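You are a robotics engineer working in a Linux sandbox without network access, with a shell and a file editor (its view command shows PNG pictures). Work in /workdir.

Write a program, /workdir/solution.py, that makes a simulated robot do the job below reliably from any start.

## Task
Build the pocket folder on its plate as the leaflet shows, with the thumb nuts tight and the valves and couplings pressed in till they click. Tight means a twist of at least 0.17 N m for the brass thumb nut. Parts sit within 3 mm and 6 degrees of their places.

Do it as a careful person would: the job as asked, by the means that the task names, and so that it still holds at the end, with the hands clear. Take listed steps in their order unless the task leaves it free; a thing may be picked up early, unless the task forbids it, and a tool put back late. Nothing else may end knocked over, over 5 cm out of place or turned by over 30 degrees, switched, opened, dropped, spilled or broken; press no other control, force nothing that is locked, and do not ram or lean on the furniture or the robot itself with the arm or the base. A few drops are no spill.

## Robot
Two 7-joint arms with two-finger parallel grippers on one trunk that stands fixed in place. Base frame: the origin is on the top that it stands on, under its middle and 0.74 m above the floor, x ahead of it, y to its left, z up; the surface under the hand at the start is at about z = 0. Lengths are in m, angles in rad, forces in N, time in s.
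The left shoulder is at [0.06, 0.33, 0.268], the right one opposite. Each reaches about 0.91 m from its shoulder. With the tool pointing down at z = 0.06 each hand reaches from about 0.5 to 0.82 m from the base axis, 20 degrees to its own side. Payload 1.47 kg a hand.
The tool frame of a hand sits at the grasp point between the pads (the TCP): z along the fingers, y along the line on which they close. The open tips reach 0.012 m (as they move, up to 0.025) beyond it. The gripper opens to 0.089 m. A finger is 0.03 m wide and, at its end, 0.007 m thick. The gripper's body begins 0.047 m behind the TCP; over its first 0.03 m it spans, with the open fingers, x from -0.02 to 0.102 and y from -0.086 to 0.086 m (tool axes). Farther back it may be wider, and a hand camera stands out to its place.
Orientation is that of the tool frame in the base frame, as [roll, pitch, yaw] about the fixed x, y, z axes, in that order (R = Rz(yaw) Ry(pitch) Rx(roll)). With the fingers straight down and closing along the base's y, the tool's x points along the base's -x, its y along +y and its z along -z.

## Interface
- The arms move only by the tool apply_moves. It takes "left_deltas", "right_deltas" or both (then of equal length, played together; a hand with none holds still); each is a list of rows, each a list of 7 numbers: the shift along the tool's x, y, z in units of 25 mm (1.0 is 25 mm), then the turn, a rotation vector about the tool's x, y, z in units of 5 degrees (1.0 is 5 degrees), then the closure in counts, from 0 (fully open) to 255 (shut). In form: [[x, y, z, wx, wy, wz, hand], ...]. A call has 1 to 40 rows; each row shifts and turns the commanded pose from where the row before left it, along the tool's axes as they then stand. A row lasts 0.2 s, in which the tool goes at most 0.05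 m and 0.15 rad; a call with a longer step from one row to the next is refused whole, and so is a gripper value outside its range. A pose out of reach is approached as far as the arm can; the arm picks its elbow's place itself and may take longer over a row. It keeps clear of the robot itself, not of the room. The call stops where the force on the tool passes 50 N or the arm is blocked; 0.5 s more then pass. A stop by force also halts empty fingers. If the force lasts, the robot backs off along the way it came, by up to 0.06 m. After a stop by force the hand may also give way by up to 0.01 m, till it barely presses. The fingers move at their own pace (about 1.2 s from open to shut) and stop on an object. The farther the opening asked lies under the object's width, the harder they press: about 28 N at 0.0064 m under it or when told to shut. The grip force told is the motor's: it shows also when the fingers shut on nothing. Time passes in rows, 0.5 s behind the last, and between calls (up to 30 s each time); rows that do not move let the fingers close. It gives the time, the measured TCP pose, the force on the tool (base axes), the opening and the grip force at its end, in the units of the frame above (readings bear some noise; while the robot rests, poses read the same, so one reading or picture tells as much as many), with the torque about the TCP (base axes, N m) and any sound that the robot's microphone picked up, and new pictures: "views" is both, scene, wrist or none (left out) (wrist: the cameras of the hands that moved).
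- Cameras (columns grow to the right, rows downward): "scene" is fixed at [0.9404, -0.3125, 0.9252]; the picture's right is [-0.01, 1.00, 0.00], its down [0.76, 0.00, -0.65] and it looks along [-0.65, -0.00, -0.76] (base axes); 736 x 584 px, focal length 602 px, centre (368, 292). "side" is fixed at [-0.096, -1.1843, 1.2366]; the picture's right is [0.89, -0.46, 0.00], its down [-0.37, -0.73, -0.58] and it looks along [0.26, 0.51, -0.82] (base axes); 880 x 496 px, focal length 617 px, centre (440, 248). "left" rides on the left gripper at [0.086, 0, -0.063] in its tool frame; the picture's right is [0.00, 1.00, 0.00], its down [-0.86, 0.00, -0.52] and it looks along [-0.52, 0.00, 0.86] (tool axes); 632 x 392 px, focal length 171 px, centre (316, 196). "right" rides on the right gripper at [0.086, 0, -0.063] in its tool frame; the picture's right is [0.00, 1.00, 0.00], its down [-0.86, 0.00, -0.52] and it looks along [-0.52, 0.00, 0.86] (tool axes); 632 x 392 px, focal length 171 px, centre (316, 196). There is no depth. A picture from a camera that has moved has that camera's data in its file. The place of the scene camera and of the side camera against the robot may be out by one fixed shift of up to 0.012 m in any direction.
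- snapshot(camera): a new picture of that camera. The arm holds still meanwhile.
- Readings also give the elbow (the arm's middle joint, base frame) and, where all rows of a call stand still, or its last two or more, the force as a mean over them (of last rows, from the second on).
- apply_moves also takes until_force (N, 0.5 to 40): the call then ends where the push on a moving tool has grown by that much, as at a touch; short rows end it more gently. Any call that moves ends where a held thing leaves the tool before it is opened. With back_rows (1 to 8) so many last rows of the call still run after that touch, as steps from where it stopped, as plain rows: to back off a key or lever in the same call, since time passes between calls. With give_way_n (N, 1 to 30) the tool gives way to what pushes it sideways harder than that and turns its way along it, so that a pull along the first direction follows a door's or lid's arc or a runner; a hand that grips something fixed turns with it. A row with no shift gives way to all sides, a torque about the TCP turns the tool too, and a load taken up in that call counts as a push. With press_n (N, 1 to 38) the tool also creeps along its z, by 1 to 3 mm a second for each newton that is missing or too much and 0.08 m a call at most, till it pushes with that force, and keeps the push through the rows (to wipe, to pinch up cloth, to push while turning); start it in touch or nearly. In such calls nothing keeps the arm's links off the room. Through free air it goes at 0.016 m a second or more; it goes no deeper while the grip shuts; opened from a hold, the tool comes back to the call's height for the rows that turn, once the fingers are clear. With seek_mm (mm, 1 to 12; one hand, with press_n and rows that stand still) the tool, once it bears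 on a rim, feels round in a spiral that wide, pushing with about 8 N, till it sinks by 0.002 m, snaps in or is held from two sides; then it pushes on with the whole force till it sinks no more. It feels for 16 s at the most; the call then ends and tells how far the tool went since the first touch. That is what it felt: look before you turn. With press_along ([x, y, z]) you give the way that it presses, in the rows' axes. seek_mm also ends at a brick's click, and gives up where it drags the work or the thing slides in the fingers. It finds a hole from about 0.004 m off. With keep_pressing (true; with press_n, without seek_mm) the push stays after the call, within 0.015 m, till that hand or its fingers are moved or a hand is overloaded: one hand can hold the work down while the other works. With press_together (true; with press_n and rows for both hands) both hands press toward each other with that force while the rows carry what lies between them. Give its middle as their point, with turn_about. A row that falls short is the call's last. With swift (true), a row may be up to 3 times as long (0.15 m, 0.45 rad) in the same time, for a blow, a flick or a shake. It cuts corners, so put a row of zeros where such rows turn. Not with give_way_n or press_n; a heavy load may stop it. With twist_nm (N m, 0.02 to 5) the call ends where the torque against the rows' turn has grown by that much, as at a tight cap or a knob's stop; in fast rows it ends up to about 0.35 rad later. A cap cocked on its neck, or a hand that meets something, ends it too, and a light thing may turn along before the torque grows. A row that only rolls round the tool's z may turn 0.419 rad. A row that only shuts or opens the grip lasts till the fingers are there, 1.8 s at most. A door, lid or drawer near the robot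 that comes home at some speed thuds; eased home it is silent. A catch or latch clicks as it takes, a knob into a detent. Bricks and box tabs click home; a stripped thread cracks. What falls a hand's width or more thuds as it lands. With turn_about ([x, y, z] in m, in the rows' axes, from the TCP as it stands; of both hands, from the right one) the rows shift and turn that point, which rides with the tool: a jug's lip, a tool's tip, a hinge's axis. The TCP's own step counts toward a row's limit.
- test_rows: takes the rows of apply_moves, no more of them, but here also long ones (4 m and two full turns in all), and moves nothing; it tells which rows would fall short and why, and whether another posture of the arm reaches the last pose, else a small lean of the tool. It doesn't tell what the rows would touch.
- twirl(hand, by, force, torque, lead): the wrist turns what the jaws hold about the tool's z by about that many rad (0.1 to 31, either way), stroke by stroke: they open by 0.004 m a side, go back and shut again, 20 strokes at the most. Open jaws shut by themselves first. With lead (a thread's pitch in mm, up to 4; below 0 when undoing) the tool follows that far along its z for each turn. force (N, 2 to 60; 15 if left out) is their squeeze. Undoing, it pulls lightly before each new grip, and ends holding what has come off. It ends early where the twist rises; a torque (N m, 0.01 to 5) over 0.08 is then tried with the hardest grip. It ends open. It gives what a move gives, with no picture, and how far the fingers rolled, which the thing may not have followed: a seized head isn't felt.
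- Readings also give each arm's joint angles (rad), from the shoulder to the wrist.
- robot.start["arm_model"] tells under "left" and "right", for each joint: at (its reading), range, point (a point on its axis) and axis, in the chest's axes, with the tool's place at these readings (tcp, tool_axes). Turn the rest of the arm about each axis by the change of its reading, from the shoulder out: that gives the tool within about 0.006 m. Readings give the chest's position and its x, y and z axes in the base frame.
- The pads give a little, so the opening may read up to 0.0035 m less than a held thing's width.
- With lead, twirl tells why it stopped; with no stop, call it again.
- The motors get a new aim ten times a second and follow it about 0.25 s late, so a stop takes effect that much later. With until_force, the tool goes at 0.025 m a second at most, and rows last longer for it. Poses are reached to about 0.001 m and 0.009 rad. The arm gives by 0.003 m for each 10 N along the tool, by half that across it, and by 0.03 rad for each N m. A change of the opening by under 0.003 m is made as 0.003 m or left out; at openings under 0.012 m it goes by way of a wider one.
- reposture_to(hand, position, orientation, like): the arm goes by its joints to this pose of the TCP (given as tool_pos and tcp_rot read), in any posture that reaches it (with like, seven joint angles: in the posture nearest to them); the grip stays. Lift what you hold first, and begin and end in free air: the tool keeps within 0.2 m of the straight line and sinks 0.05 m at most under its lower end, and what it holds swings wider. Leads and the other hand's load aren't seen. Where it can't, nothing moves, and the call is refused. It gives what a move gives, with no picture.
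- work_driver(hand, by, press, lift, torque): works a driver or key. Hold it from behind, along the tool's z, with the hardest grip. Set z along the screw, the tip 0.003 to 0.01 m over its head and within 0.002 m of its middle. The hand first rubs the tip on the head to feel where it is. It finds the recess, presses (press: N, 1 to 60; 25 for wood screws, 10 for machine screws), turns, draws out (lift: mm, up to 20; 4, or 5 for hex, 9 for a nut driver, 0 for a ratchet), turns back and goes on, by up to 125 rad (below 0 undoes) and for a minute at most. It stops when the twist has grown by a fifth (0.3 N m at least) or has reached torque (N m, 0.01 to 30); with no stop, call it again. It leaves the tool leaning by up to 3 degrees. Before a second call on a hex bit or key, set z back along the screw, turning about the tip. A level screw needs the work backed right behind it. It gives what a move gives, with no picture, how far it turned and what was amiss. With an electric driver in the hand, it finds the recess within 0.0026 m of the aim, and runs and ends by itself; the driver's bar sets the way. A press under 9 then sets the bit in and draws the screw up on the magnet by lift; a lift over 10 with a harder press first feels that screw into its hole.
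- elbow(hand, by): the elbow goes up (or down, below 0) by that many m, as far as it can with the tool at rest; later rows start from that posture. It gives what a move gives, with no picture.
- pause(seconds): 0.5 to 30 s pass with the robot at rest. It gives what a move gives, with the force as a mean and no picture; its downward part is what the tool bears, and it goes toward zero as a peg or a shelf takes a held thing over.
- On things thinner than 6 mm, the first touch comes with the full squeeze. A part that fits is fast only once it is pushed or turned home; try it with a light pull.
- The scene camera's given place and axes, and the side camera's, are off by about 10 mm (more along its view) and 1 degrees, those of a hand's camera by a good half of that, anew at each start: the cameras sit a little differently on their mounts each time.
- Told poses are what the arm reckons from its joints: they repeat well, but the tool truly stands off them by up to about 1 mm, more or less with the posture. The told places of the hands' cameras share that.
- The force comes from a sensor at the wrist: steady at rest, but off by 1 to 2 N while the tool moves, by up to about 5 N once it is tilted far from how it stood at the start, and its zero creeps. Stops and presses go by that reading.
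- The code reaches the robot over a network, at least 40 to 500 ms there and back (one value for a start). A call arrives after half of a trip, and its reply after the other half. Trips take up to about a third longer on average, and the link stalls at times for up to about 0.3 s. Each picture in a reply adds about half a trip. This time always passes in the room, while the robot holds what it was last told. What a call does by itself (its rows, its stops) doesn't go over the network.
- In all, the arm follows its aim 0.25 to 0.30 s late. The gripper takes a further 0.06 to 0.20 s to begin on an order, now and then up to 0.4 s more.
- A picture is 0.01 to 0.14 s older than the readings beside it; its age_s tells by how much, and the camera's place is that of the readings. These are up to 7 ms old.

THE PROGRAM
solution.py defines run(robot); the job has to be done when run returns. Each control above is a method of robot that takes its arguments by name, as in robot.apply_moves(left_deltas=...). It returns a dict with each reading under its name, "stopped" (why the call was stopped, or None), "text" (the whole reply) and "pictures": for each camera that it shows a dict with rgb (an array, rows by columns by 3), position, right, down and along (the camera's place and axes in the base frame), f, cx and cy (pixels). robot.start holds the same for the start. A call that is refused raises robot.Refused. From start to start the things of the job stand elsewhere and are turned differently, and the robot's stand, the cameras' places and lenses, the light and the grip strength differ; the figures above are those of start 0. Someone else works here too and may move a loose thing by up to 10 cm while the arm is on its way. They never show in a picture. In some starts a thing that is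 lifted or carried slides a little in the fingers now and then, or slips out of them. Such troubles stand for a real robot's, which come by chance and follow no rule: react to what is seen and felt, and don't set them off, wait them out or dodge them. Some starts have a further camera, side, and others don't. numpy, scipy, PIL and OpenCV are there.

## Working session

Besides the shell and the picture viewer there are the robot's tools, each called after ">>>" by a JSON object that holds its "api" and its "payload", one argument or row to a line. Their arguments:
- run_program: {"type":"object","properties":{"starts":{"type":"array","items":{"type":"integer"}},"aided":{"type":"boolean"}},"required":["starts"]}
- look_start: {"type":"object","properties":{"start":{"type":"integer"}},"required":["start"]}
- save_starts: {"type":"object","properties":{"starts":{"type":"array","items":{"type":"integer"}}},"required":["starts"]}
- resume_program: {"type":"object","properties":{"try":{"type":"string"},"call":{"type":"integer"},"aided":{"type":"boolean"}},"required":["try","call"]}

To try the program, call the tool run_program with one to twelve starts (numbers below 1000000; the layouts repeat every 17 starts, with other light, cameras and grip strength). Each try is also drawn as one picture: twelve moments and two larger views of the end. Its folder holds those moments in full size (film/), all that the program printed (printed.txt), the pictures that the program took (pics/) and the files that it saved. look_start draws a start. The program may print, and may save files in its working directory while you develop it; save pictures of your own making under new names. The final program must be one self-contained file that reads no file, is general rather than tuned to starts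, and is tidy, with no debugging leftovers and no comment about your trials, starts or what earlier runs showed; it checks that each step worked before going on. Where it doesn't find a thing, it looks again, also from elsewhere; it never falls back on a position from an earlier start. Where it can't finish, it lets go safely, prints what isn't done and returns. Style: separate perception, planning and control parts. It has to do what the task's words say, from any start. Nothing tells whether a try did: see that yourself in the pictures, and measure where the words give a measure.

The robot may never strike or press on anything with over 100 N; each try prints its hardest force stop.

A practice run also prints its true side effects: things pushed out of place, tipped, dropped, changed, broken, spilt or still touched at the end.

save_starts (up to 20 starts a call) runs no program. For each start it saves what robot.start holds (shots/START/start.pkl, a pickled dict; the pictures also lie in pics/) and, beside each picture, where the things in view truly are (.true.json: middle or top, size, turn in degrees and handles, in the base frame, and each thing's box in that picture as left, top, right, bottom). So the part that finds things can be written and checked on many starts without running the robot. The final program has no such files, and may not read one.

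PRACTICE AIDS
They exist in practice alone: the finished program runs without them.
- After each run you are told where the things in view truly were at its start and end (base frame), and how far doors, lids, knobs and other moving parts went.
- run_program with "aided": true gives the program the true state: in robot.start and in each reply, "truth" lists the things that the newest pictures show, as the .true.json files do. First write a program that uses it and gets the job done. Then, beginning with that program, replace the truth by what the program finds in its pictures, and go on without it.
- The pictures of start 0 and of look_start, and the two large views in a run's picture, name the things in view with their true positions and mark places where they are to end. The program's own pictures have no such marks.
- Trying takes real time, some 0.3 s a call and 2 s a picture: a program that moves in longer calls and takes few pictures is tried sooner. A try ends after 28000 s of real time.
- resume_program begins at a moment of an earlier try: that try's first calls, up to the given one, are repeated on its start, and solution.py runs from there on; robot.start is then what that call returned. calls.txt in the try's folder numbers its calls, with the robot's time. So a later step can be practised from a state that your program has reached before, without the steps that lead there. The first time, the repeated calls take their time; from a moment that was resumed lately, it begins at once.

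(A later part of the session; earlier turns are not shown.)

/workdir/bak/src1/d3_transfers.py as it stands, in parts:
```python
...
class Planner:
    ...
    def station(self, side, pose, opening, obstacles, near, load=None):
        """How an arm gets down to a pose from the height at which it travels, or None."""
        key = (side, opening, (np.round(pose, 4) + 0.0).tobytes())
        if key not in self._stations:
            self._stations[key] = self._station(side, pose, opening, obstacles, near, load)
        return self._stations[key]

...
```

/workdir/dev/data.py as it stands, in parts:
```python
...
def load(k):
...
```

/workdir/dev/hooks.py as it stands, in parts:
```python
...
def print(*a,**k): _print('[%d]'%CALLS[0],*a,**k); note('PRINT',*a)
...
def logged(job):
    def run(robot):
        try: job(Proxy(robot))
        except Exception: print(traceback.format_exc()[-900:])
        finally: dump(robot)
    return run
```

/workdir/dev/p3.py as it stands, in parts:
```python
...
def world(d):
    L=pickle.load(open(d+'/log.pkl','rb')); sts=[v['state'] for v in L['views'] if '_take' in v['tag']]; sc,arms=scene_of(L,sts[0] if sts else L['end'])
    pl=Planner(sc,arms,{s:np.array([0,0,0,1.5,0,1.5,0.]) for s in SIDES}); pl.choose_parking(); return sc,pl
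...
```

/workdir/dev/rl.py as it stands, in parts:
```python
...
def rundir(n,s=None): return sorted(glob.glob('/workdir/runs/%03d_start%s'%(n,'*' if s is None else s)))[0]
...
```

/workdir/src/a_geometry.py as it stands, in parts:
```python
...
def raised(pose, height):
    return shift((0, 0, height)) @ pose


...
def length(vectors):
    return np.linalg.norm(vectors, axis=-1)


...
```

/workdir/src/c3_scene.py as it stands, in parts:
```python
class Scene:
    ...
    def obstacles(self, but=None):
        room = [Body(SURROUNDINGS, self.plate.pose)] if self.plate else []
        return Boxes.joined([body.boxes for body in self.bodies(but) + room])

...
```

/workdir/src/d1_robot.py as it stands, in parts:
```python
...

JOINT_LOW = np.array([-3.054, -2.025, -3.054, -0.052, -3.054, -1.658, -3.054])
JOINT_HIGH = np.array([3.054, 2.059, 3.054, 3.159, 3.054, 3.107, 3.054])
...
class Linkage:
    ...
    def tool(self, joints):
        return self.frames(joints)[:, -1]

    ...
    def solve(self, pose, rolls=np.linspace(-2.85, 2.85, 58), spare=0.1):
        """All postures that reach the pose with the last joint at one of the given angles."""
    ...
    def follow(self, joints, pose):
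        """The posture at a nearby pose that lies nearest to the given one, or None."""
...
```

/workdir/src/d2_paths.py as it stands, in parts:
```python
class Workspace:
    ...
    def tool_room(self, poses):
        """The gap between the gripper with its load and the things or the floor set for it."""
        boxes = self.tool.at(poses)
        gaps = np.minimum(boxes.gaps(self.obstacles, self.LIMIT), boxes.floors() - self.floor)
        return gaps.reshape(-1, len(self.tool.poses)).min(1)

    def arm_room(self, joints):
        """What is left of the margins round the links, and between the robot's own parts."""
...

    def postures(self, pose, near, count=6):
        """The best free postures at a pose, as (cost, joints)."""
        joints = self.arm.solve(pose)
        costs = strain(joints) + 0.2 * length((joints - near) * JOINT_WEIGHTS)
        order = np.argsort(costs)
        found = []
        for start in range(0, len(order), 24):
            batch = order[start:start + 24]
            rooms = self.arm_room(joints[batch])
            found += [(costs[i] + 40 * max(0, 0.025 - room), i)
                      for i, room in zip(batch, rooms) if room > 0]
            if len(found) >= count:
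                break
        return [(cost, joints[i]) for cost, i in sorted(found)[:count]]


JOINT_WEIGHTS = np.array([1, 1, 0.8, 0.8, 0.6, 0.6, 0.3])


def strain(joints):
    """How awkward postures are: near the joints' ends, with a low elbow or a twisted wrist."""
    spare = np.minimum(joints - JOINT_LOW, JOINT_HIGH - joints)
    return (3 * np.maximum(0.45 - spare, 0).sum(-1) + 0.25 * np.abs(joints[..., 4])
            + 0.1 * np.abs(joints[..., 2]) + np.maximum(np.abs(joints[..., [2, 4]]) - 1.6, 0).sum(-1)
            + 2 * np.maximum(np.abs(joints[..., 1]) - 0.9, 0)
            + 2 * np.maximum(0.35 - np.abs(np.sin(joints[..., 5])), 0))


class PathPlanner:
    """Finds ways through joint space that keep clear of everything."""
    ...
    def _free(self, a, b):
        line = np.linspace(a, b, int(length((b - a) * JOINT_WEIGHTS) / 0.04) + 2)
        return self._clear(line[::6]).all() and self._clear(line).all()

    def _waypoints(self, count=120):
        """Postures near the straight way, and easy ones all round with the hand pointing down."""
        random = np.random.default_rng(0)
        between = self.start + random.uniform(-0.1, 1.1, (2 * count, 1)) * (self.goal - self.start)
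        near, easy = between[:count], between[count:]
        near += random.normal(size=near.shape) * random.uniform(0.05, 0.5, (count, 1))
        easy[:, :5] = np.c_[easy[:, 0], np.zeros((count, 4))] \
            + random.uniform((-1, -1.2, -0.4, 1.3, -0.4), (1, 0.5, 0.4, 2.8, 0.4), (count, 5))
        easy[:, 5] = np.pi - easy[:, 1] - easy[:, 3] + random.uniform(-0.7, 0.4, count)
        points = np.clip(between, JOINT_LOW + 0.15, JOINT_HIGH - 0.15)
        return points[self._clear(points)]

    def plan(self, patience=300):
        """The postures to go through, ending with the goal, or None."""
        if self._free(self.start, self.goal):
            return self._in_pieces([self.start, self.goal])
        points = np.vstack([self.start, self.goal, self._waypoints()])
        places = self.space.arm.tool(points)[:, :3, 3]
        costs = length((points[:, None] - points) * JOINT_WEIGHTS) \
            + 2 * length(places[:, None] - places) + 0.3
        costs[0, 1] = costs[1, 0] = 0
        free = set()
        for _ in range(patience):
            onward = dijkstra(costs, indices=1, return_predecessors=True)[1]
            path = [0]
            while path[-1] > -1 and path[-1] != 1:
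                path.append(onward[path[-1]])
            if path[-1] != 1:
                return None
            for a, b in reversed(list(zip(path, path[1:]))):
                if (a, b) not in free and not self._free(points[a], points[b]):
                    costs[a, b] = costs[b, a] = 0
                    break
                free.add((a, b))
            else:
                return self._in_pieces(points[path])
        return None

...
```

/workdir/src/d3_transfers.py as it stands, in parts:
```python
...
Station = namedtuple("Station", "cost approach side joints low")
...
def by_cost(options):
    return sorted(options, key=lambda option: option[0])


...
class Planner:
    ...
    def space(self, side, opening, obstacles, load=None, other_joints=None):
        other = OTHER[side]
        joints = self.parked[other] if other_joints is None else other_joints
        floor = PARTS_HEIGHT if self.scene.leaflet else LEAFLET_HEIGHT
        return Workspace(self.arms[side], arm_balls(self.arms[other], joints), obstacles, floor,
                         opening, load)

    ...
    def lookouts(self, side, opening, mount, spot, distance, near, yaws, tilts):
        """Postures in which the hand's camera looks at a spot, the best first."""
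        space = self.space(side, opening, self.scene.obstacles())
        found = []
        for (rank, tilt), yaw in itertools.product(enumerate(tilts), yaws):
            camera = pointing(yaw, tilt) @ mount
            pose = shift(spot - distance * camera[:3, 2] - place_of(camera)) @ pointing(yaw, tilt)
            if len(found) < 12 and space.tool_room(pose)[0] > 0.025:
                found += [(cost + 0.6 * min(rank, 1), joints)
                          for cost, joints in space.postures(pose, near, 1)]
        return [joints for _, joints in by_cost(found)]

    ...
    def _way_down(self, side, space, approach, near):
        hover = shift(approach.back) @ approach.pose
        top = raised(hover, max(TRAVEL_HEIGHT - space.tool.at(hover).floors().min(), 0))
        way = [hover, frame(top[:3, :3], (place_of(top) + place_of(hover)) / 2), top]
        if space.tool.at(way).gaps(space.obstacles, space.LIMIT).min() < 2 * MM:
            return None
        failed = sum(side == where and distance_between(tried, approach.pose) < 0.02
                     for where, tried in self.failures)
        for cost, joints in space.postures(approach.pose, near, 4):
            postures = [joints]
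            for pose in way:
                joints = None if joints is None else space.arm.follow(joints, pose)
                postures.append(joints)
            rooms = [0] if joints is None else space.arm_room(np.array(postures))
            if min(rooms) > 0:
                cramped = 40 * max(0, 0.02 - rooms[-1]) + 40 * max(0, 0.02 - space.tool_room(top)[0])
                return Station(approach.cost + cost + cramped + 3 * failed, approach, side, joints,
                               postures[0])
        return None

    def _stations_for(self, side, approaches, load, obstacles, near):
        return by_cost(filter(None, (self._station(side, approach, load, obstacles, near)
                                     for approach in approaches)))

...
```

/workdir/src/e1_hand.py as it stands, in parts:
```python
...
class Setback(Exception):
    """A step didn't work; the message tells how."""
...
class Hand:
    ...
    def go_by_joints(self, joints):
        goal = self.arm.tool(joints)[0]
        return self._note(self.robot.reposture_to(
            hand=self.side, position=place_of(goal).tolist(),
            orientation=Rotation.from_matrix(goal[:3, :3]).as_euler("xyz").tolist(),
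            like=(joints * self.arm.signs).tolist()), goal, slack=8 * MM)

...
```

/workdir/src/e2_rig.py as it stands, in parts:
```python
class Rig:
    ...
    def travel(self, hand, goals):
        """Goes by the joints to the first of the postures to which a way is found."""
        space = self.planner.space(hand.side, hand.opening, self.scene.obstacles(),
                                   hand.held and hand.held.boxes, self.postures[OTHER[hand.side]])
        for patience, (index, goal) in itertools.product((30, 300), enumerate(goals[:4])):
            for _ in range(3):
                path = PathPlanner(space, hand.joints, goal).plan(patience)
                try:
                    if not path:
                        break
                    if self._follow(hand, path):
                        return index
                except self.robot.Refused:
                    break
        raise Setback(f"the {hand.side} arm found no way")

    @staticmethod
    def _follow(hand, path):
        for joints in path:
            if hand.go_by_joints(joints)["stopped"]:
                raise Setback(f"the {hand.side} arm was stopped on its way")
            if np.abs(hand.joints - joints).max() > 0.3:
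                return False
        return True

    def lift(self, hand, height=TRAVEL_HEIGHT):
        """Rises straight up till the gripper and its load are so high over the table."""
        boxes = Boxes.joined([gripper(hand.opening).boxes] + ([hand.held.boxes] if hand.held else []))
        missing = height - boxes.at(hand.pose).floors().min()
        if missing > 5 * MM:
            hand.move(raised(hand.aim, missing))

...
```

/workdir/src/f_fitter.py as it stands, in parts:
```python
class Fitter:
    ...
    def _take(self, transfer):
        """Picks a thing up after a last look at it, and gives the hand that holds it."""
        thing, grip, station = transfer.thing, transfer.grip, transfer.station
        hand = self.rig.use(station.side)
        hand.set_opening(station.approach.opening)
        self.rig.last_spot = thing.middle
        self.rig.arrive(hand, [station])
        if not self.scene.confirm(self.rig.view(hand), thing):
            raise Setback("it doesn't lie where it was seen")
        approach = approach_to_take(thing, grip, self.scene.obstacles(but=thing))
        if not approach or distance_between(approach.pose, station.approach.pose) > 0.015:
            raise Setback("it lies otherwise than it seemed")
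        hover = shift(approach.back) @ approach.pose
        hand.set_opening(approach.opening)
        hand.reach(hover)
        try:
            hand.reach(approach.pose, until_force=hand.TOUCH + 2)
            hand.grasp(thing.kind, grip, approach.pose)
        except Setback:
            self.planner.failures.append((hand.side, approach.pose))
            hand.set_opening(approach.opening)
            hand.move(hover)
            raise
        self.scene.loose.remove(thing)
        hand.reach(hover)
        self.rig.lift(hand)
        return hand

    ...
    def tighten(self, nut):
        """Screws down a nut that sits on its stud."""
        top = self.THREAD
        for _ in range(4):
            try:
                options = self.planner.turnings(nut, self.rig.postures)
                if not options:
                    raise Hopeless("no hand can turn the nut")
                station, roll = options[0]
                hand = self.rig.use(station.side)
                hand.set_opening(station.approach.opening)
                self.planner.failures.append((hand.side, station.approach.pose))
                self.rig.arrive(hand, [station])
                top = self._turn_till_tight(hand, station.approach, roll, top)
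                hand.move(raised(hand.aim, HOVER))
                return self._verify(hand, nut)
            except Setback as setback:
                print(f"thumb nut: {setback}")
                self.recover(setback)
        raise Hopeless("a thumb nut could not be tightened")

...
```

```bash
cd /workdir; cat > dev/ed.py <<'E'
def sub(path, old, new, count=1):
    path='/workdir/src/'+path if '/' not in path else path
    s=open(path).read(); assert old in s, (path, old); open(path,'w').write(s.replace(old,new,count))
def between(path, start, end, new):
    path='/workdir/src/'+path if '/' not in path else path
    s=open(path).read(); a=s.index(start); b=len(s) if end is None else s.index(end,a+1); open(path,'w').write(s[:a]+new+s[b:])
E
python - <<'E'
exec(open('/workdir/dev/ed.py').read())
sub('d1_robot.py','-3.054, -1.658, -3.054])','-3.054, -1.15, -3.054])')
sub('d2_paths.py','''            + 2 * np.maximum(0.35 - np.abs(np.sin(joints[..., 5])), 0))''','''            + 2 * np.maximum(0.35 - np.abs(np.sin(joints[..., 5])), 0)
            + 1.5 * (joints[..., 5] < 0) + 6 * np.maximum(joints[..., 3] - 2.85, 0))''')
sub('d2_paths.py','with a low elbow or a twisted wrist."""','with a low elbow or a twisted or flipped wrist."""')
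between('d2_paths.py','    def postures(self','JOINT_WEIGHTS = ','''    def postures(self, pose, near):
        """Yields free postures at a pose as (cost, joints), the best first and no two alike."""
        joints = self.arm.solve(pose)
        costs = strain(joints) + 0.2 * joint_distance(joints, near)
        rooms = np.full(len(joints), np.nan)
        while costs.min(initial=np.inf) < np.inf:
            best = costs.argmin()
            if np.isnan(rooms[best]):
                batch = np.argsort(np.where(np.isnan(rooms), costs, np.inf))[:24]
                batch = batch[np.isnan(rooms[batch]) & (costs[batch] < np.inf)]
                rooms[batch] = self.arm_room(joints[batch])
                costs[batch] += np.where(rooms[batch] > 0, cramp(rooms[batch]), np.inf)
            else:
                yield costs[best], joints[best]
                costs[joint_distance(joints, joints[best]) < 0.35] = np.inf


def joint_distance(a, b):
    return length((a - b) * (1, 1, 0.8, 0.8, 0.6, 0.6, 0.3))


def cramp(room):
    return 50 * np.maximum(0.025 - room, 0)


''')
between('d2_paths.py','JOINT_WEIGHTS = ','def strain','')
sub('d2_paths.py','int(length((b - a) * JOINT_WEIGHTS) / 0.04)','int(joint_distance(a, b) / 0.04)')
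sub('d2_paths.py','''length((points[:, None] - points) * JOINT_WEIGHTS) \\
            + 2 *''','''joint_distance(points[:, None], points) + 2 *''')
sub('d2_paths.py','''    def _waypoints(self, count=120):''','''    def _waypoints(self, seed, count=120):''')
sub('d2_paths.py','default_rng(0)','default_rng(seed)')
sub('d2_paths.py','''    def plan(self, patience=300):
        """The postures to go through, ending with the goal, or None."""
        if self._free(self.start, self.goal):''','''    def plan(self, patience, variant=0):
        """The postures to go through, ending with the goal, or None.  Variants take detours."""
        if not variant and self._free(self.start, self.goal):''')
sub('d2_paths.py','self._waypoints()])','self._waypoints(variant)])')
sub('d3_transfers.py','''                found += [(cost + 0.6 * min(rank, 1), joints)
                          for cost, joints in space.postures(pose, near, 1)]''','''                found += [(cost + 0.6 * min(rank, 1), joints)
                          for cost, joints in itertools.islice(space.postures(pose, near), 1)]''')
between('d3_transfers.py','        failed = sum(side == where','    def _stations_for','''        found = []
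        for cost, joints in itertools.islice(space.postures(approach.pose, near), 4):
            postures = [joints]
            for pose in way:
                joints = None if joints is None else space.arm.follow(joints, pose)
                postures.append(joints)
            rooms = [0] if joints is None else space.arm_room(np.array(postures))
            if min(rooms) > 0:
                failed = sum(side == where and joint_distance(tried, joints) < 0.3
                             for where, tried in self.failures)
                cost += approach.cost + cramp(rooms[-1]) + cramp(space.tool_room(top)[0]) + 3 * failed
                found.append(Station(cost, approach, side, joints, postures[0]))
                if not failed:
                    break
        return by_cost(found)[0] if found else None

''')
between('e2_rig.py','        for patience, (index, goal)','    @staticmethod','''        for patience, (index, goal) in itertools.product((40, 1500), enumerate(goals[:4])):
            for variant in range(2 if patience < 100 else 3):
                path = PathPlanner(space, hand.joints, goal).plan(patience, variant)
                if path and self._follow(hand, path):
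                    return index
                if path:
                    self.planner.failures.append((hand.side, goal))
        raise Setback(f"the {hand.side} arm found no way")

''')
between('e2_rig.py','    @staticmethod\n    def _follow','    def lift','''    def _follow(self, hand, path):
        """Goes through the postures; tells whether the robot took them all."""
        for joints in path:
            try:
                if hand.go_by_joints(joints)["stopped"]:
                    raise Setback(f"the {hand.side} arm was stopped on its way")
            except self.robot.Refused:
                return False
            if np.abs(hand.joints - joints).max() > 0.3:
                return False
        return True

''')
sub('f_fitter.py','self.planner.failures.append((hand.side, approach.pose))','self.planner.failures.append((hand.side, station.joints))')
sub('f_fitter.py','''                self.planner.failures.append((hand.side, station.approach.pose))
''','')
sub('f_fitter.py','''                print(f"thumb nut: {setback}")
''','''                print(f"thumb nut: {setback}")
                self.planner.failures.append((station.side, station.joints))
''')
E
cat > solution.py <<'E'
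exec(open('/workdir/dev/hooks.py').read())
run=logged(run)
E
cat > dev/t10.py <<'E'
exec(open('/workdir/dev/p3.py').read())
for k in (37,34):
    L=pickle.load(open(rundir(20,k)+'/log.pkl','rb')); R=L['R']; sc,pl=world(rundir(18,k)); side=R[0]['side']; sp=pl.space(side,0.03,sc.obstacles())
    out=[]
    for r in R:
        if 'down' in r:
            q=r['got']; T=sp.arm.tool(q)[0]; rooms=[]
            for i in range(1,5):
                q=None if q is None else sp.arm.follow(q,raised(T,-0.02*i)); rooms.append(np.nan if q is None else round(sp.arm_room(q[None])[0]*1000))
            if 'short' in r['down']: print(r['down'][:150],rooms,r['got'])
            else: out.append(min(rooms))
    print(np.sort(out)[:20])
E
OMP_NUM_THREADS=1 python dev/t10.py; export OMP_NUM_THREADS=1; (timeout 550 python dev/p3.py runs/018_start3[4-8] > /tmp/a.txt 2>&1 &  timeout 550 python dev/p3.py runs/018_start39 runs/018_start4* > /tmp/b.txt 2>&1; wait); cat /tmp/a.txt /tmp/b.txt
```

```text
left hand would fall short: row 3, 4 (row 3: the arm would meet the robot's body; short by 0.015 m and 0.0 rad; no clear posture reaches the last pose [8, 4, 6, 8] [-0.518 -0.888  1.119  2.756  0.312  1.63   2.358]
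left hand would fall short: row 3, 4 (row 3: the arm would meet the robot's body; short by 0.006 m and 0.0 rad; no clear posture reaches the last pose [0, -8, -9, -9] [-2.274 -0.578  0.831  2.738  0.267  1.03   2.178]
left hand would fall short: row 4 (row 4: the arm would meet the robot's body; short by 0.009 m and 0.0 rad; another posture of the arm reaches the la [28, 21, 3, -15] [-0.803 -1.145 -0.546  3.004 -0.517  1.264 -2.442]
left hand would fall short: row 3, 4 (row 3: the arm would meet the robot's body; short by 0.012 m and 0.0 rad; no clear posture reaches the last pose [9, 13, 1, -6] [ 0.518 -0.564  0.211  3.009  2.461 -0.654  1.838]
[-33 -32  -9  -6  -6  -3  -2   2   2   3   4   5   6   7   7   8   9   9  12  13]
right hand would fall short: row 4 (row 4: the arm would meet the robot's body; short by 0.019 m and 0.0 rad; no clear posture reaches the last pose f [12, 12, 12, nan] [ 0.48  -0.239 -0.367  2.838 -2.73  -0.908 -2.559]
right hand would fall short: row 2, 3, 4 (row 2: the arm would meet the robot's body; short by 0.009 m and 0.0 rad; no clear posture reaches the last  [7, -1, -40, -38] [ 1.072 -0.546 -0.099  3.033  2.269 -0.782  2.11 ]
right hand would fall short: row 2, 3, 4 (row 2: the arm would meet the robot's body; short by 0.005 m and 0.0 rad; another posture of the arm reaches [13, 6, nan, nan] [-2.709 -1.182  0.412  3.049  0.674  1.712  0.552]
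right hand would fall short: row 4 (row 4: the arm would meet the robot's body; short by 0.008 m and 0.0 rad; no clear posture reaches the last pose f [15, 16, 16, 15] [ 0.855 -0.785 -0.808  2.873  2.484 -0.99  -0.675]
[-39 -25 -25 -23 -21  -5  -4   0   1   1   6   6   7   7  10  10  10  12  12  13]
34 valve NO PLAN [array([ 0.789, -0.395,  0.007])] 0.5s
34 relays 2 total 13
35 valve NO PLAN [array([ 0.77 , -0.253,  0.007])] 0.5s
35 relays 2 total 13
36 relays 3 total 19
37 valve NO PLAN [array([ 0.438, -0.017,  0.007])] 0.5s
37 relays 3 total 18
38 relays 5 total 24
39 short bar right c8.7 tilt45 op12 at [0.102 0.078 0.013] 0.2s
39 valve NO PLAN [array([ 0.411, -0.504,  0.007])] 0.5s
39 relays 4 total 22
40 relays 6 total 25
41 relays 5 total 23
42 thumb nut NO PLAN [array([0.155, 0.291, 0.007])] 1.5s
42 relays 4 total 22
```

>>> {"api": "run_program", "payload": {
  "starts": [37,36,40]
}}

```text
start 37: the program ran to its end; ended at 1142 s after 603 calls; force stops 0; side effects: none; picture: runs/021_start37/film.png
truly, at the start (base frame, m): pocket template middle [0.564, 0.542, 0.013], turned 70.0 degrees; long folding bar middle [0.029, 0.591, 0.014], turned -89.0 degrees; air cylinder middle [0.207, -0.118, 0.015], turned -65.0 degrees; short folding bar middle [0.225, 0.597, 0.014], turned -107.0 degrees; air cylinder middle [0.253, -0.289, 0.015], turned -13.0 degrees; short folding bar middle [0.003, 0.432, 0.014], turned -132.0 degrees; air cylinder middle [0.403, -0.308, 0.015], turned 141.0 degrees; long folding bar middle [0.384, 0.512, 0.014], turned -20.0 degrees; air cylinder middle [0.568, -0.088, 0.015], turned 95.0 degrees; air manifold middle [0.328, 0.692, 0.011], turned -161.0 degrees; brass thumb nut middle [0.196, -0.236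, 0.007], turned 167.0 degrees; throttle valve middle [0.354, -0.213, 0.007], turned -57.0 degrees; brass thumb nut middle [0.183, -0.041, 0.007], turned -113.0 degrees; throttle valve middle [0.439, -0.015, 0.007], turned -6.0 degrees; brass thumb nut middle [0.086, 0.028, 0.007], turned 16.0 degrees; throttle valve middle [0.297, -0.204, 0.007], turned 145.0 degrees
truly, at the end (base frame, m): pocket template middle [0.345, 0.201, 0.027], turned -90.0 degrees; long folding bar middle [0.358, 0.12, 0.028], turned 177.0 degrees; air cylinder middle [0.357, 0.319, 0.029], turned 3.0 degrees; short folding bar middle [0.274, 0.238, 0.028], turned 63.0 degrees; air cylinder middle [0.239, 0.145, 0.029], turned 117.0 degrees; short folding bar middle [0.273, 0.162, 0.028], turned 116.0 degrees; air cylinder middle [0.24, 0.256, 0.029], turned 63.0 degrees; long folding bar middle [0.358, 0.281, 0.028], turned 3.0 degrees; air cylinder middle [0.355, 0.081, 0.029], turned 177.0 degrees; air manifold middle [0.328, 0.692, 0.011], turned -161.0 degrees; brass thumb nut middle [0.196, -0.236, 0.007], turned 167.0 degrees; throttle valve middle [0.354, -0.213, 0.007], turned -57.0 degrees; brass thumb nut middle [0.354, 0.35, 0.051], turned -48.0 degrees; throttle valve middle [0.439, -0.015, 0.007], turned -6.0 degrees; brass thumb nut middle [0.086, 0.028, 0.007], turned 16.0 degrees; throttle valve middle [0.297, -0.204, 0.007], turned 145.0 degrees
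[168] short bar: the left arm found no way
[437] thumb nut: the left arm found no way
[459] thumb nut: the left arm found no way
[478] thumb nut: the left arm found no way
[497] thumb nut: the left arm found no way
[516] thumb nut: the left arm found no way
[535] thumb nut: the left arm found no way
[554] thumb nut: the left arm found no way
[573] thumb nut: the left arm found no way
[592] thumb nut: the left arm found no way
[600] gave up: the thumb nut could not be fitted
[603] fitted 10, clock 1142 cpu 86 real 1125 views 66

start 36: the program ran to its end; ended at 1917 s after 939 calls; force stops 0; side effects: none; picture: runs/021_start36/film.png
truly, at the start (base frame, m): pocket template middle [0.642, 0.349, 0.013], turned -8.0 degrees; long folding bar middle [0.487, 0.434, 0.014], turned -86.0 degrees; air cylinder middle [0.179, 0.319, 0.015], turned 140.0 degrees; short folding bar middle [0.585, 0.479, 0.014], turned -152.0 degrees; air cylinder middle [0.154, 0.078, 0.015], turned 43.0 degrees; short folding bar middle [0.239, 0.469, 0.014], turned 40.0 degrees; air cylinder middle [-0.169, 0.029, 0.015], turned -132.0 degrees; long folding bar middle [0.316, 0.587, 0.014], turned -119.0 degrees; air cylinder middle [0.002, 0.167, 0.015], turned -125.0 degrees; air manifold middle [0.524, 0.614, 0.011], turned -38.0 degrees; brass thumb nut middle [0.051, -0.067, 0.007], turned -167.0 degrees; throttle valve middle [0.147, -0.002, 0.007], turned -68.0 degrees; brass thumb nut middle [0.117, -0.034, 0.007], turned -145.0 degrees; throttle valve middle [-0.037, -0.105, 0.007], turned -128.0 degrees; brass thumb nut middle [0.098, 0.251, 0.007], turned -43.0 degrees; throttle valve middle [0.207, 0.006, 0.007], turned -25.0 degrees
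truly, at the end (base frame, m): pocket template middle [0.385, 0.181, 0.027], turned -135.0 degrees; long folding bar middle [0.452, 0.228, 0.028], turned -42.0 degrees; air cylinder middle [0.31, 0.087, 0.029], turned 131.0 degrees; short folding bar middle [0.362, 0.257, 0.028], turned 19.0 degrees; air cylinder middle [0.478, 0.258, 0.029], turned -42.0 degrees; short folding bar middle [0.309, 0.203, 0.028], turned 71.0 degrees; air cylinder middle [0.272, 0.215, 0.029], turned 72.0 degrees; long folding bar middle [0.338, 0.113, 0.028], turned 132.0 degrees; air cylinder middle [0.349, 0.294, 0.029], turned 19.0 degrees; air manifold middle [0.524, 0.614, 0.011], turned -38.0 degrees; brass thumb nut middle [0.34, 0.323, 0.051], turned -30.0 degrees; throttle valve middle [0.147, -0.002, 0.007], turned -68.0 degrees; brass thumb nut middle [0.498, 0.28, 0.051], turned -79.0 degrees; throttle valve middle [-0.037, -0.105, 0.007], turned -128.0 degrees; brass thumb nut middle [0.243, 0.225, 0.051], turned -2.0 degrees; throttle valve middle [0.207, 0.006, 0.007], turned -25.0 degrees
[108] long bar: the long bar slipped out of the fingers
[158] short bar: the short bar slipped out of the fingers
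[294] thumb nut: the thumb nut slipped out of the fingers
[545] thumb nut: the right hand fell short of its goal
[570] thumb nut: the right hand fell short of its goal
[593] thumb nut: the right hand fell short of its goal
[615] thumb nut: the right hand fell short of its goal
[785] no view: the right arm found no way
[928] no view: the right arm found no way
[937] gave up: no thumb nut was found that can be taken
[939] fitted 12, clock 1917 cpu 171 real 1982 views 102

start 40: the program ran to its end; ended at 1579 s after 1016 calls; force stops 0; side effects: none; picture: runs/021_start40/film.png
truly, at the start (base frame, m): pocket template middle [0.359, 0.603, 0.013], turned 155.0 degrees; long folding bar middle [0.096, 0.576, 0.014], turned -76.0 degrees; air cylinder middle [0.308, 0.025, 0.015], turned -128.0 degrees; short folding bar middle [0.206, 0.592, 0.014], turned 160.0 degrees; air cylinder middle [0.04, -0.157, 0.015], turned 66.0 degrees; short folding bar middle [0.125, 0.781, 0.014], turned 0.0 degrees; air cylinder middle [0.29, -0.204, 0.015], turned -69.0 degrees; long folding bar middle [0.181, 0.685, 0.014], turned 157.0 degrees; air cylinder middle [0.544, -0.181, 0.015], turned -122.0 degrees; air manifold middle [0.315, 0.819, 0.011], turned -147.0 degrees; brass thumb nut middle [0.24, -0.105, 0.007], turned 140.0 degrees; throttle valve middle [0.52, 0.274, 0.007], turned -171.0 degrees; brass thumb nut middle [0.124, 0.015, 0.007], turned -6.0 degrees; throttle valve middle [0.57, -0.017, 0.007], turned 153.0 degrees; brass thumb nut middle [0.346, -0.084, 0.007], turned -76.0 degrees; throttle valve middle [0.511, 0.035, 0.007], turned -27.0 degrees
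truly, at the end (base frame, m): pocket template middle [0.343, 0.301, 0.027], turned -90.0 degrees; long folding bar middle [0.358, 0.219, 0.028], turned 177.0 degrees; air cylinder middle [0.239, 0.355, 0.029], turned 64.0 degrees; short folding bar middle [0.274, 0.261, 0.028], turned 117.0 degrees; air cylinder middle [0.357, 0.181, 0.029], turned 177.0 degrees; short folding bar middle [0.274, 0.338, 0.028], turned 64.0 degrees; air cylinder middle [0.356, 0.42, 0.029], turned 3.0 degrees; long folding bar middle [0.358, 0.381, 0.028], turned 4.0 degrees; air cylinder middle [0.24, 0.244, 0.029], turned 116.0 degrees; air manifold middle [0.315, 0.819, 0.011], turned -147.0 degrees; brass thumb nut middle [0.354, 0.45, 0.051], turned 179.0 degrees; throttle valve middle [0.52, 0.274, 0.007], turned -171.0 degrees; brass thumb nut middle [0.124, 0.015, 0.007], turned -6.0 degrees; throttle valve middle [0.57, -0.017, 0.007], turned 153.0 degrees; brass thumb nut middle [0.212, 0.369, 0.051], turned -105.0 degrees; throttle valve middle [0.511, 0.035, 0.007], turned -27.0 degrees
[126] short bar: it doesn't lie where it was seen
[145] short bar: the left arm found no way
[236] cylinder: the left arm found no way
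[269] cylinder: the left arm found no way
[298] cylinder: the left arm found no way
[554] thumb nut: the left arm found no way
[625] thumb nut: the left arm found no way
[687] thumb nut: the left arm found no way
[817] thumb nut: the left arm found no way
[885] thumb nut: the left arm found no way
[949] thumb nut: the right arm found no way
[968] thumb nut: the right arm found no way
[987] thumb nut: the right arm found no way
[1006] thumb nut: the right arm found no way
[1013] gave up: a thumb nut could not be tightened
[1016] fitted 12, clock 1579 cpu 117 real 1667 views 93
```

```bash
cd /workdir; grep -B4 "found no way$" runs/021_start37/log.txt | cut -c1-230 | head -24; grep -c REFUSED runs/021*/log.txt; grep -n -A42 "# turnings" runs/021_start37/log.txt | cut -c1-250 | head -48;
```

```text
165 REFUSED reposture_to travel<arrive<_bring it found no way there; nothing moved
166 REFUSED reposture_to travel<arrive<_bring it found no way there; nothing moved
167 328s l repos travel<arrive<_bring [ 50.1 469.5 134.7] F [0.0, -0.1, -0.7] T [0.04, -0.03, -0.03] w 0.022 q [0.105, -0.763, -1.222, 2.676, -0.621, 1.838, -2.34]
168 REFUSED reposture_to travel<arrive<_bring it found no way there; nothing moved
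PRINT short bar: the left arm found no way
--
434 REFUSED reposture_to travel<arrive<_bring it found no way there; nothing moved
435 REFUSED reposture_to travel<arrive<_bring it found no way there; nothing moved
436 840s l repos travel<arrive<_bring [349.6 104.2  96.9] F [-0.1, 0.0, -0.7] T [0.0, -0.04, -0.01] w 0.0232 q [1.257, -0.234, -0.429, 2.808, 1.564, -0.019, 2.138]
437 REFUSED reposture_to travel<arrive<_bring it found no way there; nothing moved
PRINT thumb nut: the left arm found no way
--
456 REFUSED reposture_to travel<arrive<_take it found no way there; nothing moved
457 871s l repos travel<arrive<_take [ 225.  -201.5   98.8] F [0.1, 0.3, 0.0] T [-0.04, 0.0, -0.04] w 0.0356 q [1.295, 0.469, -0.028, 1.784, 0.012, 0.942, 2.351]
458 REFUSED reposture_to travel<arrive<_take it found no way there; nothing moved
459 REFUSED reposture_to travel<arrive<_take it found no way there; nothing moved
PRINT thumb nut: the left arm found no way
--
475 REFUSED reposture_to travel<arrive<_take it found no way there; nothing moved
476 907s l repos travel<arrive<_take [ 227.2 -201.9  101.7] F [0.2, 0.2, -0.1] T [-0.02, 0.02, -0.04] w 0.0356 q [1.093, 0.469, 0.202, 1.791, -0.126, 0.937, 2.433]
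477 REFUSED reposture_to travel<arrive<_take it found no way there; nothing moved
478 REFUSED reposture_to travel<arrive<_take it found no way there; nothing moved
PRINT thumb nut: the left arm found no way
--
runs/021_start36/log.txt:16
runs/021_start37/log.txt:66
runs/021_start40/log.txt:217
408:   # turnings [('left', np.float64(0.5), np.float64(1.2)), ('left', np.float64(0.5), np.float64(1.2)), ('left', np.float64(0.5), np.float64(1.2))]
409-308 616s l apply set_opening<tighten<run [354.3 349.3 118.7] F [0.2, 0.3, 0.3] T [-0.06, 0.02, -0.03] w 0.032
410-309 618s l repos travel<arrive<tighten [354.  349.4 117.7] F [0.1, 0.5, 0.5] T [-0.09, 0.0, -0.03] w 0.032 q [-0.127, -0.435, 0.065, 2.805, 0.042, 0.771, 0.944]
411-310 619s l apply reach<arrive<tighten [354.1 349.4 117.7] F [0.2, 0.4, 0.5] T [-0.06, 0.03, -0.04] w 0.032
412-311 622s l apply reach<_turn_till_tight<tighten [353.5 349.7  78.4] F [0.3, 0.4, 0.3] T [-0.05, 0.03, -0.02] w 0.032
413-312 624s l apply roll<_turn_till_tight<tighten [353.7 349.6  78.4] F [0.0, 0.4, 0.2] T [-0.06, 0.0, -0.03] w 0.032 q [-0.323, -0.325, 0.286, 2.85, 0.161, 0.606, 2.066]
414-313 626s l apply reach<_turn_till_tight<tighten [353.7 349.5  78.3] F [0.0, 0.3, 0.1] T [-0.06, -0.01, -0.03] w 0.032
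415-314 627s l apply set_opening<squeeze<_turn_till_tight [353.8 349.7  78.4] F [0.1, 0.1, 0.4] T [-0.05, 0.02, -0.03] w 0.0232
416-315 630s l apply roll<_turn_till_tight<tighten [353.7 350.2  78.2] F [-0.1, 1.0, 0.2] T [-0.06, -0.02, -0.04] w 0.0232 q [0.045, -0.311, -0.126, 2.847, -0.068, 0.607, -0.176]
417-316 631s l apply set_opening<_turn_till_tight<tighten [353.7 350.2  78.1] F [0.0, 0.2, 0.1] T [-0.03, -0.02, -0.02] w 0.0335
418-317 634s l apply roll<_turn_till_tight<tighten [353.9 349.8  78.2] F [0.1, 0.4, 0.2] T [-0.05, 0.01, -0.02] w 0.0335 q [-0.335, -0.321, 0.298, 2.847, 0.164, 0.611, 2.065]
419-318 636s l apply reach<_turn_till_tight<tighten [353.9 349.8  78.1] F [0.3, 0.4, 0.3] T [-0.06, 0.02, -0.02] w 0.0335
420-319 638s l apply set_opening<squeeze<_turn_till_tight [354.2 349.8  78.1] F [0.3, 0.4, 0.4] T [-0.04, 0.02, -0.04] w 0.0236
421-320 641s l apply roll<_turn_till_tight<tighten [353.8 350.   77.7] F [0.1, 0.9, 0.1] T [-0.06, 0.0, -0.05] w 0.0232 q [0.035, -0.311, -0.115, 2.85, -0.063, 0.602, -0.176]
422-321 642s l apply set_opening<_turn_till_tight<tighten [353.8 350.   77.7] F [0.3, 0.3, 0.1] T [-0.05, 0.03, -0.02] w 0.0335
423-322 645s l apply roll<_turn_till_tight<tighten [353.9 349.8  77.3] F [0.1, 0.3, 0.1] T [-0.04, -0.01, -0.03] w 0.0335 q [-0.342, -0.321, 0.309, 2.85, 0.171, 0.604, 2.056]
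424-323 646s l apply reach<_turn_till_tight<tighten [354.  349.8  77.4] F [0.1, 0.5, 0.2] T [-0.08, -0.01, -0.03] w 0.0335
425-324 648s l apply set_opening<squeeze<_turn_till_tight [354.1 349.9  77.4] F [0.3, 0.7, 0.1] T [-0.08, 0.03, -0.05] w 0.0236
426-325 651s l apply roll<_turn_till_tight<tighten [353.7 350.2  77.1] F [-2.6, 1.2, 1.4] T [-0.11, -0.01, 0.01] w 0.0232 q [0.028, -0.305, -0.108, 2.847, -0.054, 0.606, -0.188]
427-326 653s l apply set_opening<_turn_till_tight<tighten [354.6 350.2  77. ] F [0.3, 0.2, 0.6] T [-0.02, 0.03, -0.02] w 0.0335
428-327 656s l apply roll<_turn_till_tight<tighten [353.8 350.   77. ] F [0.2, 0.6, 0.3] T [-0.09, 0.01, -0.04] w 0.0335 q [-0.356, -0.323, 0.323, 2.85, 0.175, 0.604, 2.059]
429-328 657s l apply reach<_turn_till_tight<tighten [353.7 349.9  76.9] F [0.2, 0.6, 0.3] T [-0.09, 0.01, -0.04] w 0.0335
430-329 659s l apply set_opening<squeeze<_turn_till_tight [353.9 350.1  77. ] F [0.2, 0.5, 0.3] T [-0.06, 0.01, -0.05] w 0.0236
431-330 662s l apply roll<_turn_till_tight<tighten [354.  350.1  76.6] F [0.0, 0.4, 0.5] T [-0.05, -0.02, -0.04] w 0.0232 q [0.019, -0.307, -0.099, 2.85, -0.049, 0.597, -0.192]
432-331 663s l apply set_opening<_turn_till_tight<tighten [354.  350.1  76.5] F [0.1, 0.4, 0.3] T [-0.05, 0.0, -0.02] w 0.0335
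433-332 666s l apply roll<_turn_till_tight<tighten [353.7 350.2  76.5] F [0.1, 0.3, 0.1] T [-0.05, -0.01, -0.02] w 0.0335 q [-0.36, -0.323, 0.326, 2.85, 0.18, 0.602, 2.053]
434-333 668s l apply reach<_turn_till_tight<tighten [353.7 350.2  76.6] F [-0.1, 0.2, -0.1] T [-0.04, -0.03, -0.03] w 0.0335
435-334 670s l apply set_opening<squeeze<_turn_till_tight [353.7 350.3  76.6] F [-0.1, 0.1, 0.1] T [-0.02, -0.03, -0.05] w 0.0236
436-335 672s l apply roll<_turn_till_tight<tighten [354.2 350.2  76.4] F [0.1, 0.7, 0.3] T [-0.07, 0.0, 0.0] w 0.0232 q [0.014, -0.305, -0.093, 2.85, -0.049, 0.593, -0.188]
437-336 674s l apply set_opening<_turn_till_tight<tighten [354.2 350.1  76.3] F [0.1, 0.4, 0.1] T [-0.06, 0.0, -0.02] w 0.0335
438-337 677s l apply roll<_turn_till_tight<tighten [353.9 349.9  76.7] F [0.0, 0.0, 0.0] T [0.0, 0.0, -0.02] w 0.0335 q [-0.326, -0.316, 0.29, 2.848, 0.157, 0.602, 2.068]
439-338 678s l apply reach<_turn_till_tight<tighten [353.9 349.9  76.7] F [0.0, 0.0, 0.0] T [0.0, 0.0, -0.02] w 0.0335
440-339 680s l apply set_opening<squeeze<_turn_till_tight [354.1 350.   76.8] F [0.0, 0.1, 0.1] T [0.01, -0.03, -0.05] w 0.0236
441-340 683s l apply roll<_turn_till_tight<tighten [353.5 350.2  76.2] F [-2.8, 1.6, 1.4] T [-0.04, -0.03, 0.0] w 0.0232 q [0.04, -0.305, -0.122, 2.848, -0.065, 0.6, -0.178]
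442-341 684s l apply set_opening<_turn_till_tight<tighten [353.9 350.1  75.5] F [0.2, 0.2, 0.2] T [-0.02, 0.02, -0.02] w 0.0335
443-342 687s l apply roll<_turn_till_tight<tighten [353.7 349.8  75.9] F [0.1, 0.3, 0.0] T [-0.04, 0.01, -0.03] w 0.0335 q [-0.335, -0.318, 0.298, 2.852, 0.169, 0.595, 2.059]
444-343 689s l apply reach<_turn_till_tight<tighten [353.7 349.7  75.8] F [0.1, 0.2, 0.2] T [-0.02, 0.02, -0.02] w 0.0335
445-344 691s l apply set_opening<squeeze<_turn_till_tight [354.1 349.9  75.9] F [0.6, 0.2, 0.5] T [0.03, -0.01, -0.06] w 0.0236
446-345 694s l apply roll<_turn_till_tight<tighten [353.8 350.1  75.6] F [0.3, 0.6, 0.2] T [-0.06, 0.01, -0.05] w 0.0232 q [0.028, -0.305, -0.108, 2.854, -0.061, 0.59, -0.175]
447-346 695s l apply set_opening<_turn_till_tight<tighten [353.8 350.1  75.5] F [0.0, 0.4, 0.2] T [-0.07, 0.0, -0.03] w 0.0335
448-347 698s l apply roll<_turn_till_tight<tighten [354.2 350.1  75.7] F [0.0, 0.3, 0.3] T [-0.04, -0.01, -0.02] w 0.0335 q [-0.346, -0.312, 0.311, 2.847, 0.169, 0.6, 2.058]
449-348 700s l apply reach<_turn_till_tight<tighten [353.9 350.   75.6] F [0.0, 0.3, 0.3] T [-0.05, -0.02, -0.03] w 0.0335
450-349 702s l apply set_opening<squeeze<_turn_till_tight [354.  350.1  75.6] F [-0.1, 0.4, 0.3] T [-0.05, -0.01, -0.05] w 0.0236
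```

```bash
cd /workdir; grep -h "_lower \|in_hand\|stands_at.*False\|_plan\|PRINT\|turnings\|search" runs/021_start36/log.txt | cut -c1-170 | head -90
```

```text
45 108s r apply look<look_at<search [ 241.2 -240.3  148.1] F [0.0, 0.0, 0.1] T [-0.01, -0.01, 0.0] w 0.0889
46 snap right look<look_at<search view 10
54 128s l apply look<look_at<search [-154.1  122.7  127.3] F [0.2, -0.7, -0.3] T [0.05, 0.0, 0.05] w 0.0889
55 snap left look<look_at<search view 11
60 140s l apply look<look_at<search [622.5 564.2 148.9] F [-0.5, 0.1, -0.4] T [-0.01, -0.04, -0.03] w 0.0889
61 snap left look<look_at<search view 12
   # search True lacks [] cpu 9.9
   # _plan template left c0.8 tilt-0 op12 at [0.64  0.352 0.012]
   # measure_in_hand ev 0.87 (was 0.86) moved [ 0.3  0.3 -1.  -0.  -0.  -0.1]
   # _lower height 0.8 off [ 0.2  0.1  0.8 -0.1 -0.1  0.1]
   # _plan long bar left c0.7 tilt-0 op12 at [0.485 0.436 0.013]
   # measure_in_hand ev 0.75 (was 0.68) moved [-0.3  0.3 -0.6 -0.1 -0.4 -0.4]
   # _lower height 0.6 off [ 1.   0.1  0.6  0.1 -0.1  0.1]
   # _plan long bar left c1.4 tilt0 op12 at [0.316 0.586 0.013]
PRINT long bar: the long bar slipped out of the fingers
113 232s l apply look<look_at<search [437.1 499.6 148.3] F [-1.1, 0.7, 0.2] T [-0.12, -0.16, -0.01] w 0.0144
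114 snap left look<look_at<search view 21
   # search True lacks [] cpu 2.6
   # _plan long bar left c1.1 tilt0 op12 at [0.369 0.527 0.013] cpu 2.7
   # measure_in_hand ev 0.79 (was 0.50) moved [ 0.3  0.2  2.8 -0.1 -0.1 -0.3]
   # _lower height 0.5 off [ 0.2 -0.2  0.5 -0.  -0.1  0.1]
   # _plan short bar left c1.4 tilt0 op12 at [0.584 0.481 0.013]
   # measure_in_hand ev 0.81 (was 0.80) moved [-0.1  0.1  0.1  0.  -0.9 -0.2]
   # _lower height 0.2 off [ 0.2 -0.1  0.2 -0.2 -0.4  0.2]
   # _plan short bar left c3.4 tilt15 op12 at [0.239 0.468 0.013]
PRINT short bar: the short bar slipped out of the fingers
   # _plan short bar left c3.0 tilt15 op12 at [0.25  0.491 0.013]
   # measure_in_hand ev 0.72 (was 0.71) moved [ 0.3 -0.  -0.3  0.1 -0.6 -0.2]
   # _lower height 8.4 off [ 0.2 -0.3  8.4 -0.  -0.   0.1]
   # _lower height 5.2 off [-0.7 -0.5  5.2  0.5 -0.5 -0.3]
   # _lower height 4.1 off [-1.1  0.3  4.1 -1.1 -0.5 -0.5]
   # measure_in_hand ev 0.70 (was 0.61) moved [-1.   0.1  1.3  0.   1.1 -0.2]
   # _lower height 2.4 off [ 0.2 -0.1  2.4 -0.1  0.2  0.2]
   # _lower height 1.0 off [-0.6 -0.4  1.   0.1 -0.5  0. ]
   # _plan cylinder left c2.0 tilt0 op12 at [0.155 0.076 0.015]
   # measure_in_hand ev 0.86 (was 0.85) moved [ 0.4  0.1 -0.1 -0.1  0.4 -0.3]
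   # _lower height -0.5 off [-0.1  0.  -0.5 -0.2 -0.1 -0. ]
   # _plan cylinder right c1.4 tilt0 op12 at [0.002 0.167 0.015]
   # measure_in_hand ev 0.84 (was 0.81) moved [ 0.6  0.5 -0.3 -0.1 -0.1 -0.1]
   # _lower height -0.2 off [-0.1  1.2 -0.2  0.1 -0.3 -0.1]
   # _plan cylinder left c2.6 tilt-15 op12 at [-0.168  0.027  0.015]
   # measure_in_hand ev 0.82 (was 0.80) moved [ 0.3  0.2 -0.7 -0.1  0.2 -0.4]
   # _lower height -0.2 off [-0.1  0.7 -0.2 -0.1 -0.1  0. ]
   # _plan cylinder left c5.7 tilt30 op12 at [0.18  0.318 0.015]
   # measure_in_hand ev 0.83 (was 0.81) moved [ 0.6  0.2 -0.3  0.1 -0.3 -0.6]
   # _lower height 29.7 off [ 0.6  0.5 29.7  0.2 -0.2 -0.1]
   # _lower height -0.9 off [ 0.5  0.8 -0.9 -0.1 -0.8 -0.5]
   # _plan thumb nut left c7.3 tilt-0 op12 at [0.086 0.189 0.007]
PRINT thumb nut: the thumb nut slipped out of the fingers
   # _plan thumb nut left c1.6 tilt-15 op12 at [ 0.118 -0.034  0.007]
   # measure_in_hand ev 0.86 (was 0.86) moved [ 0.   0.2 -0.  -0.1 -0.4  0. ]
   # _lower height 11.5 off [ 0.4 -0.1 11.5  0.3  0.   0. ]
   # _lower height 4.9 off [-0.3 -2.1  4.9  0.1  0.4 -0.2]
   # turnings [('left', np.float64(0.1), np.float64(1.2)), ('left', np.float64(0.1), np.float64(1.2)), ('left', np.float64(0.1), np.float64(1.2))]
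   # _plan thumb nut left c3.0 tilt-15 op12 at [ 0.052 -0.067  0.007]
   # measure_in_hand ev 0.76 (was 0.72) moved [-0.3  0.2 -0.3 -0.1 -0.2 -0. ]
   # _lower height 12.1 off [-0.2 -0.3 12.1 -0.  -0.   0.1]
   # _lower height 5.8 off [-1.1 -0.9  5.8  0.1  0.3 -0.1]
   # turnings [('left', np.float64(0.9), np.float64(1.2)), ('left', np.float64(0.9), np.float64(1.2)), ('left', np.float64(0.9), np.float64(1.2))]
   # _plan thumb nut right c4.6 tilt-30 op12 at [0.098 0.252 0.007]
PRINT thumb nut: the right hand fell short of its goal
   # _plan thumb nut right c4.6 tilt-30 op12 at [0.098 0.252 0.007]
PRINT thumb nut: the right hand fell short of its goal
   # _plan thumb nut right c4.8 tilt-30 op12 at [0.098 0.252 0.007]
PRINT thumb nut: the right hand fell short of its goal
   # _plan thumb nut right c4.7 tilt-30 op12 at [0.098 0.252 0.007]
PRINT thumb nut: the right hand fell short of its goal
   # _plan thumb nut right c6.4 tilt45 op12 at [0.098 0.252 0.007]
   # measure_in_hand ev 0.86 (was 0.86) moved [-0.   0.1 -0.2 -0.  -0.  -0. ]
   # _lower height 6.1 off [ 1.2  0.6  6.1  0.1  0.1 -0.1]
   # turnings [('right', np.float64(0.2), np.float64(1.2)), ('right', np.float64(0.2), np.float64(1.2)), ('right', np.float64(0.2), np.float64(1.2))]
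745 1510s l apply look<look_at<search [220.6  42.5 148.9] F [0.0, 0.6, -0.1] T [-0.08, 0.04, -0.02] w 0.0331
746 snap left look<look_at<search view 68
748 1515s l apply look<look_at<search [401.4 398.2 148.8] F [-0.4, 0.6, -0.2] T [-0.08, -0.03, -0.03] w 0.0331
749 snap left look<look_at<search view 69
754 1526s l apply look<look_at<search [-123.5   74.5  126.8] F [0.0, 1.0, 0.4] T [-0.05, 0.05, -0.06] w 0.0331
755 snap left look<look_at<search view 70
757 1536s l apply look<look_at<search [-73.3 276.4 126.6] F [0.1, -0.7, -0.6] T [0.1, -0.02, 0.08] w 0.0331
758 snap left look<look_at<search view 71
763 1547s l apply look<look_at<search [580.3 276.4 148.1] F [-0.5, 1.8, 0.8] T [-0.18, -0.07, 0.09] w 0.0331
764 snap left look<look_at<search view 72
771 1568s r apply look<look_at<search [235.9 -59.6 147.8] F [0.1, -1.2, 0.2] T [0.14, 0.0, -0.11] w 0.0331
772 snap right look<look_at<search view 73
PRINT no view: the right arm found no way
787 1583s r apply look<look_at<search [ 184.6 -360.7  183.8] F [0.2, -0.8, 0.3] T [0.03, -0.02, -0.12] w 0.0331
788 snap right look<look_at<search view 74
794 1600s l apply look<look_at<search [-237.  100.  148.] F [-0.4, 0.2, 0.1] T [-0.02, 0.0, -0.01] w 0.0331
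795 snap left look<look_at<search view 75
801 1611s l apply look<look_at<search [678.  599.3 149.1] F [-0.3, -0.4, -0.1] T [0.04, -0.01, 0.03] w 0.0331
802 snap left look<look_at<search view 76
```

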